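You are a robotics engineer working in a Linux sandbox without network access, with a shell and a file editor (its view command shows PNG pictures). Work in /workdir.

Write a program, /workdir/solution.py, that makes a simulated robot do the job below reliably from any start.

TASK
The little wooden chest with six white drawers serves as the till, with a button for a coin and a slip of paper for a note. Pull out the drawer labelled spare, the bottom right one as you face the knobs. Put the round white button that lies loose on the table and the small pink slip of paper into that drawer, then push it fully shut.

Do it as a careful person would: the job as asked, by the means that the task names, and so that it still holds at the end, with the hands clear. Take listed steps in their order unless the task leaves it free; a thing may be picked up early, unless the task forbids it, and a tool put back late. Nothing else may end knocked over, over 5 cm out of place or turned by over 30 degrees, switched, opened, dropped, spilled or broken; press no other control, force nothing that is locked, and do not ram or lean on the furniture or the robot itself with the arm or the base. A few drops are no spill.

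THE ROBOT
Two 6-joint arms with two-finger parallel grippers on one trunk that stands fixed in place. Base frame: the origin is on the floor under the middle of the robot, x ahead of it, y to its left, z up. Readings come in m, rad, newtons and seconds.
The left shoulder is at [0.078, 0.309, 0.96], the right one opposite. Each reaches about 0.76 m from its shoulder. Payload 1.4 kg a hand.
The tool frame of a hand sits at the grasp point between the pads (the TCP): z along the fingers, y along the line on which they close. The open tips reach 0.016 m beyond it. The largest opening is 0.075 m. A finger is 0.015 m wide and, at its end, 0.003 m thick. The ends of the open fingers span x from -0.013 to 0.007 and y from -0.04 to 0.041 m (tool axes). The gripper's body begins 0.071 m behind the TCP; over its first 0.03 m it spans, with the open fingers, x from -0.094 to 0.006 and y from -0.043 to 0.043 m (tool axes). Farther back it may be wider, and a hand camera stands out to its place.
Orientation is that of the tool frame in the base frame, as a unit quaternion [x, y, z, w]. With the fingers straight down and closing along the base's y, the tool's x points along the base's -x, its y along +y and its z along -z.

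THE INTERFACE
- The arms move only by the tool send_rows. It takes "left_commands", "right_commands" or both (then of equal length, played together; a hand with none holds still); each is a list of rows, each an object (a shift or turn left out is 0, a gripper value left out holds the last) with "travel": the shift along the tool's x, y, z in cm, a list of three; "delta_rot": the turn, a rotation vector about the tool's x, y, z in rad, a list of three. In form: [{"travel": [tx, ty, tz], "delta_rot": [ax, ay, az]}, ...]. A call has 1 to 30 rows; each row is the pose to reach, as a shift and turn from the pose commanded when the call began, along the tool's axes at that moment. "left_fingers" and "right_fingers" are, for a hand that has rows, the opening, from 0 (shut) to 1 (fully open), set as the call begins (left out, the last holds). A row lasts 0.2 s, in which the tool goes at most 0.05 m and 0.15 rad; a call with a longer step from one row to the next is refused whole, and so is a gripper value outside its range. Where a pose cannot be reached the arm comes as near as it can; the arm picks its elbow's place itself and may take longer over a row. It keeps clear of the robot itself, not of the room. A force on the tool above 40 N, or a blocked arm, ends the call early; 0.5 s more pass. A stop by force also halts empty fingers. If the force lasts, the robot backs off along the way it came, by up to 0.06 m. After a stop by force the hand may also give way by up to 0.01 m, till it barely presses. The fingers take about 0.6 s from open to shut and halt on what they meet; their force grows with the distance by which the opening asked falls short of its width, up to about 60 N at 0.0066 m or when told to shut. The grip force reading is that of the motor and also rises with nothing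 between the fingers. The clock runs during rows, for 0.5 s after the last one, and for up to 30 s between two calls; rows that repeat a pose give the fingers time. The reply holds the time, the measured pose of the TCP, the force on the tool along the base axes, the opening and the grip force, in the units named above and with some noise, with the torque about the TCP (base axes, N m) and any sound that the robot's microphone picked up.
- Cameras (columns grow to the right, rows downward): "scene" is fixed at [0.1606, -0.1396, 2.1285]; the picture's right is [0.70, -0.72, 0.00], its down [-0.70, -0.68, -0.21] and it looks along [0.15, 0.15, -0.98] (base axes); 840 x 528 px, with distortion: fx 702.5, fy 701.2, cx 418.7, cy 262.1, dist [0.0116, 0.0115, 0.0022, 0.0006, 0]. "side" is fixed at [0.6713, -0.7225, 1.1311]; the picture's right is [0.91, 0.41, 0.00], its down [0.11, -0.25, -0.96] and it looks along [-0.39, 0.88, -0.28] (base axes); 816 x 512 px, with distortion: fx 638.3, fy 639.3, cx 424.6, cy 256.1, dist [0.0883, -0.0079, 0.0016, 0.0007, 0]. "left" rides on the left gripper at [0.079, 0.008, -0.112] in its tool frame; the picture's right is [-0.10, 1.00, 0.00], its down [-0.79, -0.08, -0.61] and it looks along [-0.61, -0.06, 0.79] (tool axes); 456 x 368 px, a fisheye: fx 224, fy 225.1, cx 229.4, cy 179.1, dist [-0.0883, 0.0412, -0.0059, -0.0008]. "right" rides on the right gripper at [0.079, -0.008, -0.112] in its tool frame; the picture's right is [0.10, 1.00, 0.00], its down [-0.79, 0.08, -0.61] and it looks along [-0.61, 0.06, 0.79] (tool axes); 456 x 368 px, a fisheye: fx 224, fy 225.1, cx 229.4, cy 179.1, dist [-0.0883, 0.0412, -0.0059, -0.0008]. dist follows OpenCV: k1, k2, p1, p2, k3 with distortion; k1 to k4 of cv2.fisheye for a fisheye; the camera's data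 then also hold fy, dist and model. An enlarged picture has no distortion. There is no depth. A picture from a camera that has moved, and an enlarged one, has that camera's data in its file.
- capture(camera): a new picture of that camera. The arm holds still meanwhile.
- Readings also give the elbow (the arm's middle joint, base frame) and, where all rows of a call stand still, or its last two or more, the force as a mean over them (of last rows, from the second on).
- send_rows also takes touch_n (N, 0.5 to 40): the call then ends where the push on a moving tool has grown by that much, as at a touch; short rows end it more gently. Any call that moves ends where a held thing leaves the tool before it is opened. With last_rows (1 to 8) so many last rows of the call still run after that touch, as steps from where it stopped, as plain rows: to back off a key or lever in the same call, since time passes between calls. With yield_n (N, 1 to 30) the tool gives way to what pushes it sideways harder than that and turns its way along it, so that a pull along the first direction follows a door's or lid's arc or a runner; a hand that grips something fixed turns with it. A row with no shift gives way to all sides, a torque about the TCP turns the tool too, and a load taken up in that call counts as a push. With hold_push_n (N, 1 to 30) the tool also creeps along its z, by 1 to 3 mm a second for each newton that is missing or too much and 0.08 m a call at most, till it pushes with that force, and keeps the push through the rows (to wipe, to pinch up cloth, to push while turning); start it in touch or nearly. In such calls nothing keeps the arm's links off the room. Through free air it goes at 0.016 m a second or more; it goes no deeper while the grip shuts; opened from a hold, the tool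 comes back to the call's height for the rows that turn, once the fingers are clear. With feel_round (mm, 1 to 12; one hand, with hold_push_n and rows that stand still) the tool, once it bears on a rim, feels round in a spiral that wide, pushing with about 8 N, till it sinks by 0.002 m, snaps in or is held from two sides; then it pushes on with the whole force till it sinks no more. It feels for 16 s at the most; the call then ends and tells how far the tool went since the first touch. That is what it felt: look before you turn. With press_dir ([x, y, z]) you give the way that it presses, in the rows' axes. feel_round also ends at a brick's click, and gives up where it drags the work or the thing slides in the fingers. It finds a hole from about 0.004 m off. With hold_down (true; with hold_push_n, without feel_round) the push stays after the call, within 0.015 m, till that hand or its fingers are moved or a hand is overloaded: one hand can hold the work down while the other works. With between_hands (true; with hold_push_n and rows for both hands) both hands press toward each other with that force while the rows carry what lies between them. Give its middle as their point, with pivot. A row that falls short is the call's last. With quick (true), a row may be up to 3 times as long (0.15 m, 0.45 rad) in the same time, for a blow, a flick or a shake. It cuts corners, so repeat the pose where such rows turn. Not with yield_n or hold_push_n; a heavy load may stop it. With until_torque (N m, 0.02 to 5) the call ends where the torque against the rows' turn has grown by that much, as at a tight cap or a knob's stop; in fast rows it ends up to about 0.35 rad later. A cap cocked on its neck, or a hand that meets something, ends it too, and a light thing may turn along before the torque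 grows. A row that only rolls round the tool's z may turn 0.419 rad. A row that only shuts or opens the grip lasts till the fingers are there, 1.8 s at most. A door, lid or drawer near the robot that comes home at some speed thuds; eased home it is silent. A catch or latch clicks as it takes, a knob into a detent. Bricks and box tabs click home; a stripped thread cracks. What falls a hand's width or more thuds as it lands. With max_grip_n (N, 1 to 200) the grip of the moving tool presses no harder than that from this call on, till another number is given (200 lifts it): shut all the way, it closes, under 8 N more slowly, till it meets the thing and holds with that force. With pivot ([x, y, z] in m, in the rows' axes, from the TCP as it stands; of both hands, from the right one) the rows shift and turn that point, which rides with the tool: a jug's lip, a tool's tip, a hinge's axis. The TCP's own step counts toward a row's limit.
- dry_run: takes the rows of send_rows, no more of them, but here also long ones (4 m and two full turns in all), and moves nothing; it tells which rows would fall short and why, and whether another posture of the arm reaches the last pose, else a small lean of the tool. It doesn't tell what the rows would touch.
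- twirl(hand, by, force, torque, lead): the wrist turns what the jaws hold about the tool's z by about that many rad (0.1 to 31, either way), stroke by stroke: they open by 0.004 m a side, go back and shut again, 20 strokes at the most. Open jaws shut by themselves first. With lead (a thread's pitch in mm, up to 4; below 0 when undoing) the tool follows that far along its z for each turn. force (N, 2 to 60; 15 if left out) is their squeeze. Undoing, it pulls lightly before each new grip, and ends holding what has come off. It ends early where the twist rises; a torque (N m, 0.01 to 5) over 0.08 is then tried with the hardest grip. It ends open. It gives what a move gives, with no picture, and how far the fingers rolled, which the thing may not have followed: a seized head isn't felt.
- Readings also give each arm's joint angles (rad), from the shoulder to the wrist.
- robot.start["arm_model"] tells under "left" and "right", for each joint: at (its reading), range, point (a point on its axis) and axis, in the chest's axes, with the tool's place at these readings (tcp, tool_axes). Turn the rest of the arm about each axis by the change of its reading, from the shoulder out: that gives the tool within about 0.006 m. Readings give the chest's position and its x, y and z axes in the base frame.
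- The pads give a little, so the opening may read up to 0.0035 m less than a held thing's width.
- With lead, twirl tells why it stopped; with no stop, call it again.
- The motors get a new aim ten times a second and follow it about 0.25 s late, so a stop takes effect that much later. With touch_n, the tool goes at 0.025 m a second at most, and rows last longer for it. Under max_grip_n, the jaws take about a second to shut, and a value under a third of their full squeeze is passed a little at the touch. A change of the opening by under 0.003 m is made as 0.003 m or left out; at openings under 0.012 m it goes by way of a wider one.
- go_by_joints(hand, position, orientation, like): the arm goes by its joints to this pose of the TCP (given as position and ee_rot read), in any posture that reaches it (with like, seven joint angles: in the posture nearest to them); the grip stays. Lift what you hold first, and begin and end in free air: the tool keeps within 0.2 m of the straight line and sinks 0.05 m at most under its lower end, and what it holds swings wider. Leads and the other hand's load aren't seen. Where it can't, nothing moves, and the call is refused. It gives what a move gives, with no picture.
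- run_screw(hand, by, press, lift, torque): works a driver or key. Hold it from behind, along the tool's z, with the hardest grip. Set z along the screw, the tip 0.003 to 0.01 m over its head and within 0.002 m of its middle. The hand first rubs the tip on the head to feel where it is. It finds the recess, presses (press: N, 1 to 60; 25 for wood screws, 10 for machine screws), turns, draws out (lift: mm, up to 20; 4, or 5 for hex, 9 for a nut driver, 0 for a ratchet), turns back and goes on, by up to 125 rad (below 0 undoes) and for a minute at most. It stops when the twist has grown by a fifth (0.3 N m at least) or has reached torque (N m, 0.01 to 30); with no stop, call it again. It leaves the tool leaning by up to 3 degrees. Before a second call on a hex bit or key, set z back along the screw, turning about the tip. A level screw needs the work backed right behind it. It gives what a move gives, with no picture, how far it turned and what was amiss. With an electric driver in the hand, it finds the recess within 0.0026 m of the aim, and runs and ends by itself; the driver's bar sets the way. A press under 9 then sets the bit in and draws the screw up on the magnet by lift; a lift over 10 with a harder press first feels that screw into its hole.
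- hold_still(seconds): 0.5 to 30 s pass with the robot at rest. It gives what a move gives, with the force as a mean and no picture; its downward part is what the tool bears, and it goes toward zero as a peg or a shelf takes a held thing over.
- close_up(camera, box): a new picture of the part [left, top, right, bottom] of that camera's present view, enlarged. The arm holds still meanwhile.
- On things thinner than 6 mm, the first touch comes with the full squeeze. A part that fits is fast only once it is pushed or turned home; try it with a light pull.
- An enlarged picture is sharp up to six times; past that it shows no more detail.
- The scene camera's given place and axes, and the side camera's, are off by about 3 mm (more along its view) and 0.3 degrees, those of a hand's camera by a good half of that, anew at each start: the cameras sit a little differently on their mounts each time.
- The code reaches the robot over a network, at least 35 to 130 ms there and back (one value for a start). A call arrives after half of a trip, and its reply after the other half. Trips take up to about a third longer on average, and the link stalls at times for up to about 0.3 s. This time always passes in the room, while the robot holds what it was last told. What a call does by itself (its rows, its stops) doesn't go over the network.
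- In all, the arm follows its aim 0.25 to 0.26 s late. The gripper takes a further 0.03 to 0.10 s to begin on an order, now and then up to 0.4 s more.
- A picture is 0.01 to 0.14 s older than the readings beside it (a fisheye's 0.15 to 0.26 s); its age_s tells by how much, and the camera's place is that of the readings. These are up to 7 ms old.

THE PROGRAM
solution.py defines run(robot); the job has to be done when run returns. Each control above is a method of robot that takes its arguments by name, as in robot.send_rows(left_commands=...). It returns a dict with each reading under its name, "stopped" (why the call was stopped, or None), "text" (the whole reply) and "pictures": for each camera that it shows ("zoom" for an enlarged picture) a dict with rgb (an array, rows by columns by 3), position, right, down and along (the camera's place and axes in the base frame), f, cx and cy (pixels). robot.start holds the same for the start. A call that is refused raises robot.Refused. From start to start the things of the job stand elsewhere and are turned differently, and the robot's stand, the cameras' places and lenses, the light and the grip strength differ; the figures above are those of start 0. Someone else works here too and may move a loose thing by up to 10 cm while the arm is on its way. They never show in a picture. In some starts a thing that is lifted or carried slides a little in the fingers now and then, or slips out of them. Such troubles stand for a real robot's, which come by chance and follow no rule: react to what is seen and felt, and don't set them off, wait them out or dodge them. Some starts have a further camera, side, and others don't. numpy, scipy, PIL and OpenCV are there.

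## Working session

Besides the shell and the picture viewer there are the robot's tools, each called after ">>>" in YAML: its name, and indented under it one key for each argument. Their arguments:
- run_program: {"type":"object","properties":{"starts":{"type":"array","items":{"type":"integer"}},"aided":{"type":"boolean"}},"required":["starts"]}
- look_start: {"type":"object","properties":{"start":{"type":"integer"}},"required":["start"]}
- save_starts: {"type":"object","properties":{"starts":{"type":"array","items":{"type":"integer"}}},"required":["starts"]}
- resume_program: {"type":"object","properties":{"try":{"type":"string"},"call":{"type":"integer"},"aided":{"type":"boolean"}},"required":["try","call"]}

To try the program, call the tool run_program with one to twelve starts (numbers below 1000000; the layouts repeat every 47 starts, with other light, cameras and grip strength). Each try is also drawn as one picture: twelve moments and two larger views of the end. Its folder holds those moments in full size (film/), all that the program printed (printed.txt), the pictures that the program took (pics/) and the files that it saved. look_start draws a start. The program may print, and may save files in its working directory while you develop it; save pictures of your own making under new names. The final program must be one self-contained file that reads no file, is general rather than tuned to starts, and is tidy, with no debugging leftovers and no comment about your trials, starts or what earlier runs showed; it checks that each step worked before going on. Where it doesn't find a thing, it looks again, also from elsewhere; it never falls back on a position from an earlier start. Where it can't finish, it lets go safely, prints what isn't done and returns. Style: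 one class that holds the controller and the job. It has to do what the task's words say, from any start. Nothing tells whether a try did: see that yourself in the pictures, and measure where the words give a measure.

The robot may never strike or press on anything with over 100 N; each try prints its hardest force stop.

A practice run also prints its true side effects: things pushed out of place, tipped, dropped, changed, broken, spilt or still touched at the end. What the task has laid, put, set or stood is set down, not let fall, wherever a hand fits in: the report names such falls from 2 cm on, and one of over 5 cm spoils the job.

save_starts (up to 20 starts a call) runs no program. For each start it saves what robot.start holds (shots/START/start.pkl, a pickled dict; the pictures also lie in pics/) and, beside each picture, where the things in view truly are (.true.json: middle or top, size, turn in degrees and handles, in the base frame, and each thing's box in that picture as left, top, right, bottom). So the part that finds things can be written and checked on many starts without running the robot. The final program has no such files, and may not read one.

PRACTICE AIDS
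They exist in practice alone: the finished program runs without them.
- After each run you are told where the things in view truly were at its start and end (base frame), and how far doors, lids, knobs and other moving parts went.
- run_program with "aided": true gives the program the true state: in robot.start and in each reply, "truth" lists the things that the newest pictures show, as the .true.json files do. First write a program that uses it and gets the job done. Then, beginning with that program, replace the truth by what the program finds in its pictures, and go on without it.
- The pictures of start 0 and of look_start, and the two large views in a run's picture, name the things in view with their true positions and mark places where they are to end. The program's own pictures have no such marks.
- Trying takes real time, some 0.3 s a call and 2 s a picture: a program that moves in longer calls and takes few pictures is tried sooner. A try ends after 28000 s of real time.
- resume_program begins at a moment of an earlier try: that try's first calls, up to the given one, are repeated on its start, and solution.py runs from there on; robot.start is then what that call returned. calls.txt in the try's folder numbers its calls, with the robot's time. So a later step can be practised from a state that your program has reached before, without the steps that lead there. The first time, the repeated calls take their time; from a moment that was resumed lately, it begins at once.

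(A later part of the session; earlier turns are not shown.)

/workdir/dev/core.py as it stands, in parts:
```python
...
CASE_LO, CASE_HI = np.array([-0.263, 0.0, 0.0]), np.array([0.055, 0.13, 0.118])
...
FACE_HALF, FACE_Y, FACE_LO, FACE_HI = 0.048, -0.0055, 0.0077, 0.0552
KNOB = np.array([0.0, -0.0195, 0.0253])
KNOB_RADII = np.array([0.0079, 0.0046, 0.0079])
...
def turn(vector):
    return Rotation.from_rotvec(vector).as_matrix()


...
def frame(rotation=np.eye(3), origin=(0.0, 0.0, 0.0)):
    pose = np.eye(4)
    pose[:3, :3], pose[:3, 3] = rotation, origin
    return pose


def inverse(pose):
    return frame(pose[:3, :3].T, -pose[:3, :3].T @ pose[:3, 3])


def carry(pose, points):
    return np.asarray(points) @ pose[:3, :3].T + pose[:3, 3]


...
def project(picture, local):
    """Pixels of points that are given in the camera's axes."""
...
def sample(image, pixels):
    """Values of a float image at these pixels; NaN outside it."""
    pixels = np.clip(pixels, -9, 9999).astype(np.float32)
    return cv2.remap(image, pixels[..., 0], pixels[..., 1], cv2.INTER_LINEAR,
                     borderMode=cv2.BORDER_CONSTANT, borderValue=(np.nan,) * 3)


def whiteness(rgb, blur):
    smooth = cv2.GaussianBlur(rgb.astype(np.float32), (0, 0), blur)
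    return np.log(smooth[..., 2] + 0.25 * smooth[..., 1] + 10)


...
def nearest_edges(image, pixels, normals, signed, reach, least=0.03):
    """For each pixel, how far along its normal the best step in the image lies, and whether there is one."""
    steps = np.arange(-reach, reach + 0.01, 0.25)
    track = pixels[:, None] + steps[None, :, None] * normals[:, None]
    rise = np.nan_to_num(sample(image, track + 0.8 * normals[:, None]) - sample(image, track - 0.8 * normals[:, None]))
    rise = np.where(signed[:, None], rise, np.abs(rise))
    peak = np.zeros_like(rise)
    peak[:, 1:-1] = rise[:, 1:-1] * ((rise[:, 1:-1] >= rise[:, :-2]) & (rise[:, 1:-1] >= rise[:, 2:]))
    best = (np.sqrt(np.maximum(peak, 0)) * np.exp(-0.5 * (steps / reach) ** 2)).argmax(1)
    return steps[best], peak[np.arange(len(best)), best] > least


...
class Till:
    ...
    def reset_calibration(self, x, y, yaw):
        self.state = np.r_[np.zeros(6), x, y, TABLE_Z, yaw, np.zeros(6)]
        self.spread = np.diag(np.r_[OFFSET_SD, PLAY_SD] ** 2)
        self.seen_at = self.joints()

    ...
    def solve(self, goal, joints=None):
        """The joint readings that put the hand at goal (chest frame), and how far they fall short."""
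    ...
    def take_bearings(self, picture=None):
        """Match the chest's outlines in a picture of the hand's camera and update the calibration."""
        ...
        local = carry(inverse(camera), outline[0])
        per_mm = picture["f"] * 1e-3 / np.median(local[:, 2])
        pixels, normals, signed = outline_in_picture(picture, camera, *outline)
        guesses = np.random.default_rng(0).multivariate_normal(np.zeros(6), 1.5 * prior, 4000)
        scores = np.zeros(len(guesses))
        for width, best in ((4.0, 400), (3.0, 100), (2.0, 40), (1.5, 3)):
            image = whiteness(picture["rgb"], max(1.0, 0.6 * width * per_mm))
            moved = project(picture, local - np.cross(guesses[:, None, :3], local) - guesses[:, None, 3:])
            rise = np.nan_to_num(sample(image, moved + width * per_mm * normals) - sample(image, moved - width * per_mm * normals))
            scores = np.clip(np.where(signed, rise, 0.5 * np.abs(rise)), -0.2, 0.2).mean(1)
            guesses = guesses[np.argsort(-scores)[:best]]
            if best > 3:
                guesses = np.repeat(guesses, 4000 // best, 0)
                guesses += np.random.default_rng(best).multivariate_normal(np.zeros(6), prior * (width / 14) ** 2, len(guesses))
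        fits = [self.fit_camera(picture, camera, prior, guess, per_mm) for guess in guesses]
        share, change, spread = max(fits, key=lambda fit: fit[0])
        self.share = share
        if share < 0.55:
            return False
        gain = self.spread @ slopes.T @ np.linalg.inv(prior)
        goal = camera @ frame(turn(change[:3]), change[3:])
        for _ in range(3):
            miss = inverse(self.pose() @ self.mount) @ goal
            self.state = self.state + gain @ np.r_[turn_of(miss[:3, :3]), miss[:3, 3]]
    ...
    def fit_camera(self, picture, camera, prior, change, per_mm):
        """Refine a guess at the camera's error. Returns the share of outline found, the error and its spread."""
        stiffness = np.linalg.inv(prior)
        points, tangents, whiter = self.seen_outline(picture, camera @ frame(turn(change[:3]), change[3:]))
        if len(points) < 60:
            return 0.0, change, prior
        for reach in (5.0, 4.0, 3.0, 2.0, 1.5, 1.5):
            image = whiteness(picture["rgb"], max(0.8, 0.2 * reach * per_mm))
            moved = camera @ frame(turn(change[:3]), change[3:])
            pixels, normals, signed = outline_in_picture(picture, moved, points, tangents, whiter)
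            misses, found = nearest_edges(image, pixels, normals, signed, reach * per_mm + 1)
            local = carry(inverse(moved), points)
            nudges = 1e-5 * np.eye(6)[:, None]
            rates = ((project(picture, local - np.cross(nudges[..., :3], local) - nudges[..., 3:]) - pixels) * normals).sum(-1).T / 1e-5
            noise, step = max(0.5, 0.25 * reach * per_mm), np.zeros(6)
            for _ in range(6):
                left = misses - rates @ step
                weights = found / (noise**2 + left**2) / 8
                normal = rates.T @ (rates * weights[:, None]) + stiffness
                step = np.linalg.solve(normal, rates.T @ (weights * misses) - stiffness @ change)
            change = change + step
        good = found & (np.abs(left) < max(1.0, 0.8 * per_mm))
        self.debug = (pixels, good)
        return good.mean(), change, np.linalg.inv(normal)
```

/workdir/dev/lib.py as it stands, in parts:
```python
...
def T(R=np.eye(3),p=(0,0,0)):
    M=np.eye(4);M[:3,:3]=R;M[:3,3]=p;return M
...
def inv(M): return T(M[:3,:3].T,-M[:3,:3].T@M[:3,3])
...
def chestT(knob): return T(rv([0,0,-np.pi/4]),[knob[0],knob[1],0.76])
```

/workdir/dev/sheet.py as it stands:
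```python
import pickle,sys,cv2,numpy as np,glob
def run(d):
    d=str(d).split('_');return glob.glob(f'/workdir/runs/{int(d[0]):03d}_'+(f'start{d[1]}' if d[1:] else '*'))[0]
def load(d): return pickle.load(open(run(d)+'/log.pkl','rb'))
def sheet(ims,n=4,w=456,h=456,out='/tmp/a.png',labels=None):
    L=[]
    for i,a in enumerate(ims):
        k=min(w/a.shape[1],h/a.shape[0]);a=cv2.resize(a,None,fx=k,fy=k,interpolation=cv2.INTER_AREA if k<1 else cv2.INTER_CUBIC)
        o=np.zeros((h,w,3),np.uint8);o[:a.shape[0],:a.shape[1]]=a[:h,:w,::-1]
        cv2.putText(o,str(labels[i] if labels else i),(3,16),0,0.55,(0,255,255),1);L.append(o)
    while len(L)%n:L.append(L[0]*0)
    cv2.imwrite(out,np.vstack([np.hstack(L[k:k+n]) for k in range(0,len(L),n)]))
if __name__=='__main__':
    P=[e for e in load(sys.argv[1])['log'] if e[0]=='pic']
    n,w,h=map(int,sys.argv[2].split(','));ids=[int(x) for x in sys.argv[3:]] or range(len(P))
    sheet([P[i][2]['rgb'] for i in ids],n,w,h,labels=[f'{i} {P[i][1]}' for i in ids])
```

View /tmp/a.png

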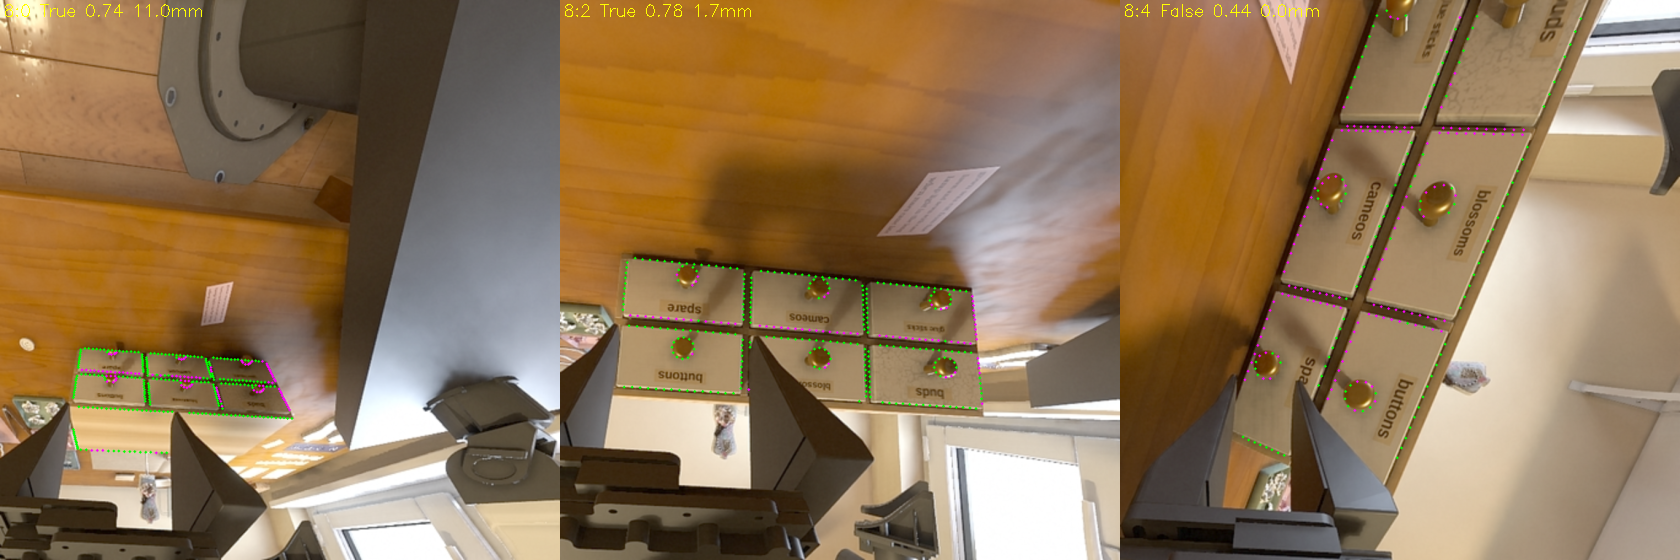

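```bash
cd /workdir; python3 - <<'E'
s=open('dev/core.py').read()
s=s.replace('''    smooth = cv2.GaussianBlur(rgb.astype(np.float32), (0, 0), blur)
    return np.log(smooth[..., 2] + 0.25 * smooth[..., 1] + 10)
''','''    return cv2.GaussianBlur(rgb.astype(np.float32) @ np.float32([0, 0.25, 1]) + 10, (0, 0), blur)


def step_across(image, pixels, reach):
    """The relative rise of an image from pixels - reach to pixels + reach; zero outside the image."""
    high, low = sample(image, pixels + reach), sample(image, pixels - reach)
    return np.nan_to_num(2 * (high - low) / (high + low))
''')
s=s.replace("rise = np.nan_to_num(sample(image, moved + width * per_mm * normals) - sample(image, moved - width * per_mm * normals))","rise = step_across(image, moved, width * per_mm * normals)")
s=s.replace("    rise = np.where(signed[:, None], rise, np.abs(rise))\n","    rise = np.where(signed[:, None], rise, np.abs(rise)) / np.nan_to_num(sample(image, track), nan=1e3).mean(1, keepdims=True)\n")
s=s.replace("self.debug = (pixels, good)","self.debug = (pixels, good);self.dbg2=(points,tangents,whiter,pixels+misses[:,None]*normals,normals,found,camera @ frame(turn(change[:3]), change[3:]))")
s=s.replace("share, change, spread = max(fits, key=lambda fit: fit[0])","share, change, spread = max(fits, key=lambda fit: fit[0]);self.fit_camera(picture, camera, prior, change, per_mm)")
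open('dev/core.py','w').write(s)
E
cat > dev/bundle.py <<'E'
import sys;sys.path.insert(0,'/workdir/dev')
from exp import *
from sheet import *
import core
class R: pass
V=[]
for run in ('5','6_2','6_10','6_25','8'):
    D=load(run);P=[e for e in D['log'] if e[0]=='pic'];r=R();r.start=D['start'];t=Till(r)
    kn=[x for x in D['start']['truth'] if x['name']=='spare drawer'][0]['handles'][0];C=lib.chestT(kn)@lib.T(p=[0,0.0195,0]);t.reset_calibration(C[0,3],C[1,3],-np.pi/4)
    for e in (P[:5] if run=='8' else [e for e in P if e[1] in('all','col')][:26]):
        t.reading=e[3];t.share=0;t.take_bearings(e[2])
        if t.share>.4: V.append((e[2],t.dbg2,t.share))
print(len(V),np.round([v[2] for v in V],2))
names=['lo','hi','face_y','half','half0','kx','ky','kz','kr','kt','top','back','right']
def basis(P,Tn,W):
    B=np.zeros((len(P),len(names),3));z=P[:,2]%.056;col=np.round(P[:,0]/.104)*.104
    kn=P[:,1]<-.008;face=np.isclose(P[:,1],FACE_Y);hor=np.abs(Tn[:,0])>.999;ver=(np.abs(Tn[:,2])>.999)&~kn&(P[:,1]<.01)
    B[face&hor&(z<.02),0,2]=1;B[face&hor&(z>.04),1,2]=1;B[face,2,1]=1
    B[ver&face,3,0]=np.sign(P[:,0]-col)[ver&face];B[ver&~face,4,0]=np.sign(P[:,0]-col)[ver&~face]
    B[kn,6,1]=1;B[kn,7,2]=1;B[kn,8,0]=((P[:,0]-col)/KNOB_RADII[0])[kn];B[kn,8,2]=((z-KNOB[2])/KNOB_RADII[0])[kn];B[kn,9,1]=((P[:,1]-KNOB[1])/KNOB_RADII[1])[kn]
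    B[np.isclose(P[:,2],CASE_HI[2]),10,2]=1;B[np.isclose(P[:,1],CASE_HI[1]),11,1]=1;B[np.isclose(P[:,0],CASE_HI[0]),12,0]=1
    return B
x=np.zeros(len(names));cams=[v[1][6].copy() for v in V]
for it in range(12):
    H=np.eye(len(x))/.002**2;g=-H@x;st={n:[] for n in names}
    H[0,0]+=1e9;g[0]-=1e9*x[0]
    for k,(p,(P,Tn,W,tg,n,f,_),sh) in enumerate(V):
        B=basis(P,Tn,W);Q=P+np.einsum('nkc,k->nc',B,x);L=carry(inverse(cams[k]),Q);u=project(p,L);r=((tg-u)*n).sum(1)
        nd=1e-5*np.eye(6)[:,None];Jc=((project(p,L-np.cross(nd[...,:3],L)-nd[...,3:])-u)*n).sum(-1).T/1e-5
        Jx=((project(p,carry(inverse(cams[k]),Q[None]+1e-5*B.transpose(1,0,2)))-u)*n).sum(-1).T/1e-5
        w=f/(.5**2+r**2);A=Jc.T@(Jc*w[:,None])+np.diag([1e3]*3+[1e4]*3);Ai=np.linalg.inv(A);Cx=Jc.T@(Jx*w[:,None])
        H+=Jx.T@(Jx*w[:,None])-Cx.T@Ai@Cx;g+=Jx.T@(w*r)-Cx.T@Ai@(Jc.T@(w*r));d=Ai@(Jc.T@(w*r));cams[k]=cams[k]@frame(turn(d[:3]),d[3:])
        for j,nm in enumerate(names): m=np.abs(B[:,j]).sum(1)>0;st[nm]+=list(np.where(f,r,9)[m])
    x+=np.linalg.solve(H,g)
for j,nm in enumerate(names):
    a=np.array(st[nm])
    if len(a): print(nm,round(x[j]*1e3,2),len(a),'in1px %.2f'%(np.abs(a)<1).mean(),np.percentile(a,[10,50,90]).round(2))
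E
python3 dev/bundle.py
```

```text
100 [0.76 0.85 0.72 0.86 0.77 0.97 0.81 0.93 0.79 0.96 0.75 0.95 0.83 0.8  0.55 0.64 0.92 0.9  0.69 0.87 0.71 0.73 0.72 0.62 0.82 0.96 0.8  0.98 0.84 0.51 0.86 0.95 0.88 0.99 0.78 0.68 0.84 0.47 0.67
 0.69 0.93 0.9  0.72 0.8  0.78 0.85 0.79 0.77 0.71 0.85 0.71 0.86 0.75 0.4  0.8  0.98 0.77 0.93 0.73 0.46 0.81 0.74 0.87 0.82 0.71 0.42 0.68 0.79 0.72 0.78 0.7  0.78 0.75 0.8  0.7  0.83 0.79 0.51
 0.66 0.62 0.75 0.52 0.76 0.82 0.82 0.86 0.59 0.69 0.65 0.91 0.81 0.68 0.57 0.71 0.84 0.75 0.84 0.86 0.91 0.54]
lo -0.15 6363 in1px 0.91 [-0.32 -0.01  0.48]
hi 0.63 3718 in1px 0.80 [-1.04 -0.04  0.85]
face_y 0.93 14741 in1px 0.86 [-0.47  0.    1.1 ]
half 0.07 4660 in1px 0.83 [-0.34  0.03  9.  ]
half0 -0.07 3008 in1px 0.78 [-0.38  0.08  9.  ]
ky 0.79 3095 in1px 0.60 [-1.74  0.09  9.  ]
kz 0.05 3095 in1px 0.60 [-1.74  0.09  9.  ]
kr 0.03 3095 in1px 0.60 [-1.74  0.09  9.  ]
kt 1.24 3095 in1px 0.60 [-1.74  0.09  9.  ]
top 0.22 2584 in1px 0.93 [-0.29 -0.01  0.39]
back 0.8 474 in1px 0.82 [-1.26  0.12  0.73]
right -0.26 1051 in1px 0.90 [-0.22  0.15  0.86]
```

```bash
cd /workdir; sed -i 's/^FACE_HALF, FACE_Y, FACE_LO, FACE_HI = .*/FACE_HALF, FACE_Y, FACE_LO, FACE_HI = 0.048, -0.0046, 0.0076, 0.0558/; s/^KNOB = .*/KNOB = np.array([0.0, -0.0188, 0.0253])/; s/^KNOB_RADII = .*/KNOB_RADII = np.array([0.0079, 0.0058, 0.0079])/; s/^INNER_HALF, WALL_TOP, FLOOR_Z = .*/INNER_HALF, WALL_TOP, FLOOR_Z = 0.043, 0.052, 0.010/' dev/core.py; sed -i "s/^names=/print([i for i,v in enumerate(V) if v[2]<.62]);ims=[]\nfor p,d,sh in V:\n    if sh<.62:\n        im=cv2.resize((255*(p['rgb']\/255.)**.7).astype(np.uint8),None,fx=2,fy=2);u=project(p,carry(inverse(d[6]),d[0]))\n        for q,t_,f in zip(u,d[3],d[5]): cv2.circle(im,tuple(int(v) for v in np.clip(2*q+1,-9,9999)),3,(0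,255,0) if f and np.linalg.norm(q-t_)<1.2 else (255,0,255),-1)\n        ims.append(im)\nsheet(ims[:8],4,420,420)\nnames=/" dev/bundle.py; python3 dev/bundle.py
```

```text
98 [0.77 0.91 0.73 0.88 0.88 0.97 0.86 0.97 0.88 0.97 0.81 0.97 0.83 0.84 0.7  0.7  0.96 0.96 0.74 0.9  0.76 0.82 0.84 0.7  0.84 0.95 0.81 0.98 0.89 0.56 0.88 0.97 0.89 0.98 0.82 0.59 0.85 0.65 0.71
 0.74 0.94 0.93 0.76 0.92 0.79 0.86 0.86 0.83 0.74 0.89 0.72 0.88 0.86 0.87 0.96 0.87 0.96 0.78 0.5  0.84 0.79 0.94 0.94 0.72 0.42 0.72 0.88 0.77 0.85 0.76 0.8  0.76 0.85 0.74 0.91 0.86 0.67 0.83
 0.84 0.89 0.89 0.89 0.82 0.83 0.67 0.72 0.65 0.9  0.8  0.7  0.52 0.78 0.87 0.79 0.85 0.91 0.94 0.52]
[29, 35, 58, 64, 90, 97]
lo -0.14 6283 in1px 0.92 [-0.32 -0.02  0.43]
hi -0.01 3623 in1px 0.79 [-1.43 -0.1   0.61]
face_y 0.24 14951 in1px 0.86 [-0.53 -0.01  0.75]
half 0.08 5045 in1px 0.83 [-0.31  0.05  9.  ]
half0 -0.01 3275 in1px 0.79 [-0.37  0.1   3.22]
ky 0.33 2999 in1px 0.61 [-1.59  0.1   9.  ]
kz -0.02 2999 in1px 0.61 [-1.59  0.1   9.  ]
kr 0.04 2999 in1px 0.61 [-1.59  0.1   9.  ]
kt 0.15 2999 in1px 0.61 [-1.59  0.1   9.  ]
top 0.22 2592 in1px 0.94 [-0.27  0.01  0.37]
back 0.77 476 in1px 0.86 [-0.46  0.13  0.77]
right -0.23 1056 in1px 0.90 [-0.22  0.13  0.81]
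```

View /tmp/a.png

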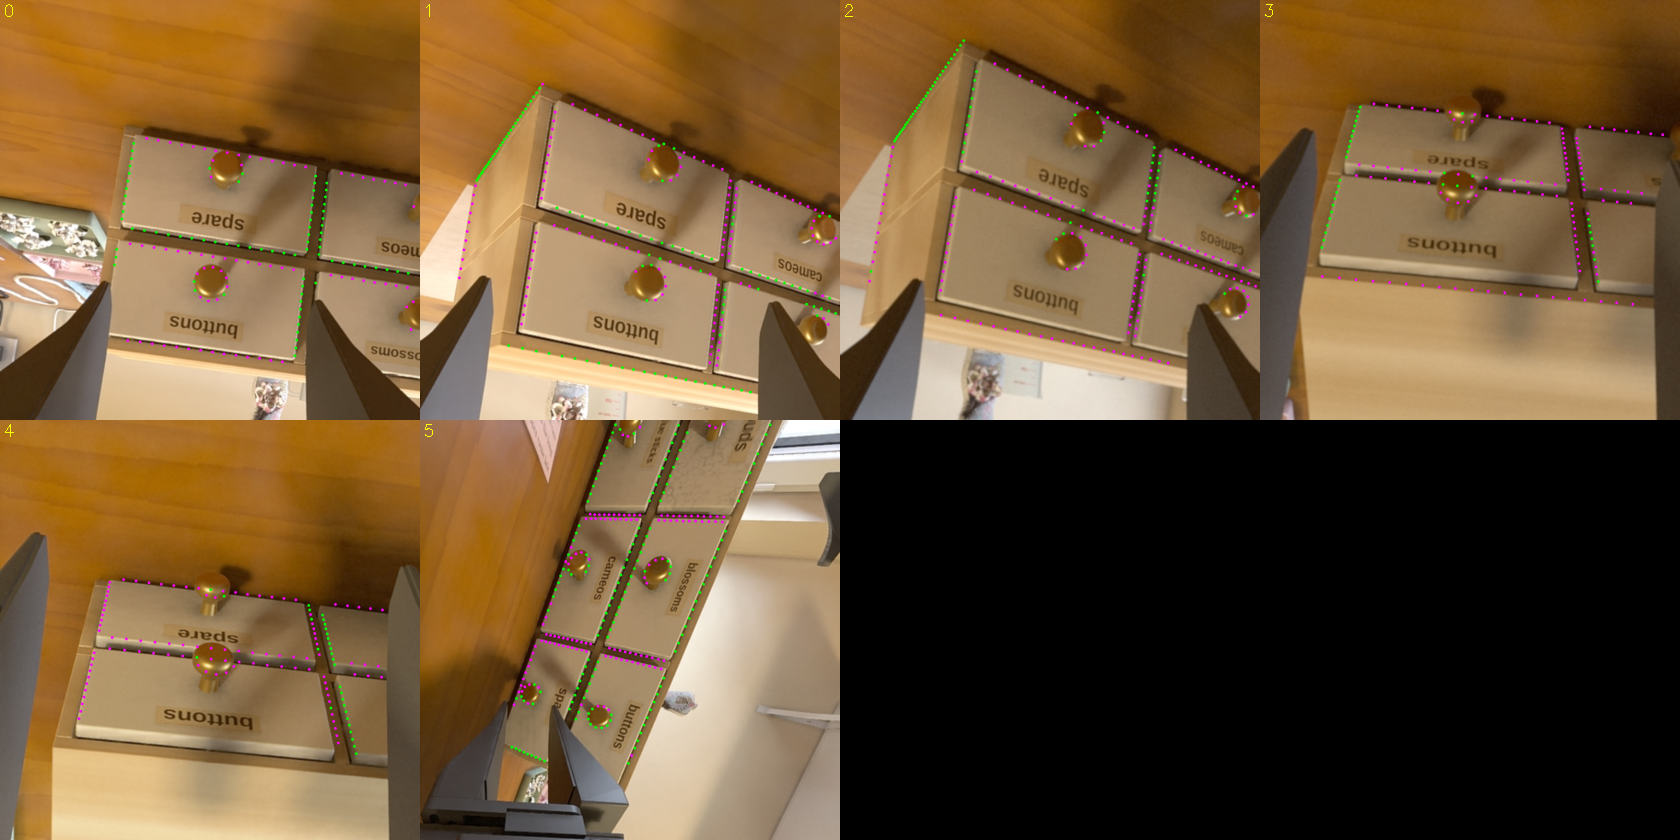

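```bash
cd /workdir && ls && wc -l dev/*.py
```

```text
dev
pics
runs
shots
solution.py
start0
   44 dev/bundle.py
  447 dev/core.py
   14 dev/dbgtrack.py
   16 dev/evalcal.py
   54 dev/exp.py
    9 dev/lay.py
   95 dev/lib.py
   11 dev/mont.py
   16 dev/sheet.py
   13 dev/summ.py
   78 dev/track.py
  797 total
```

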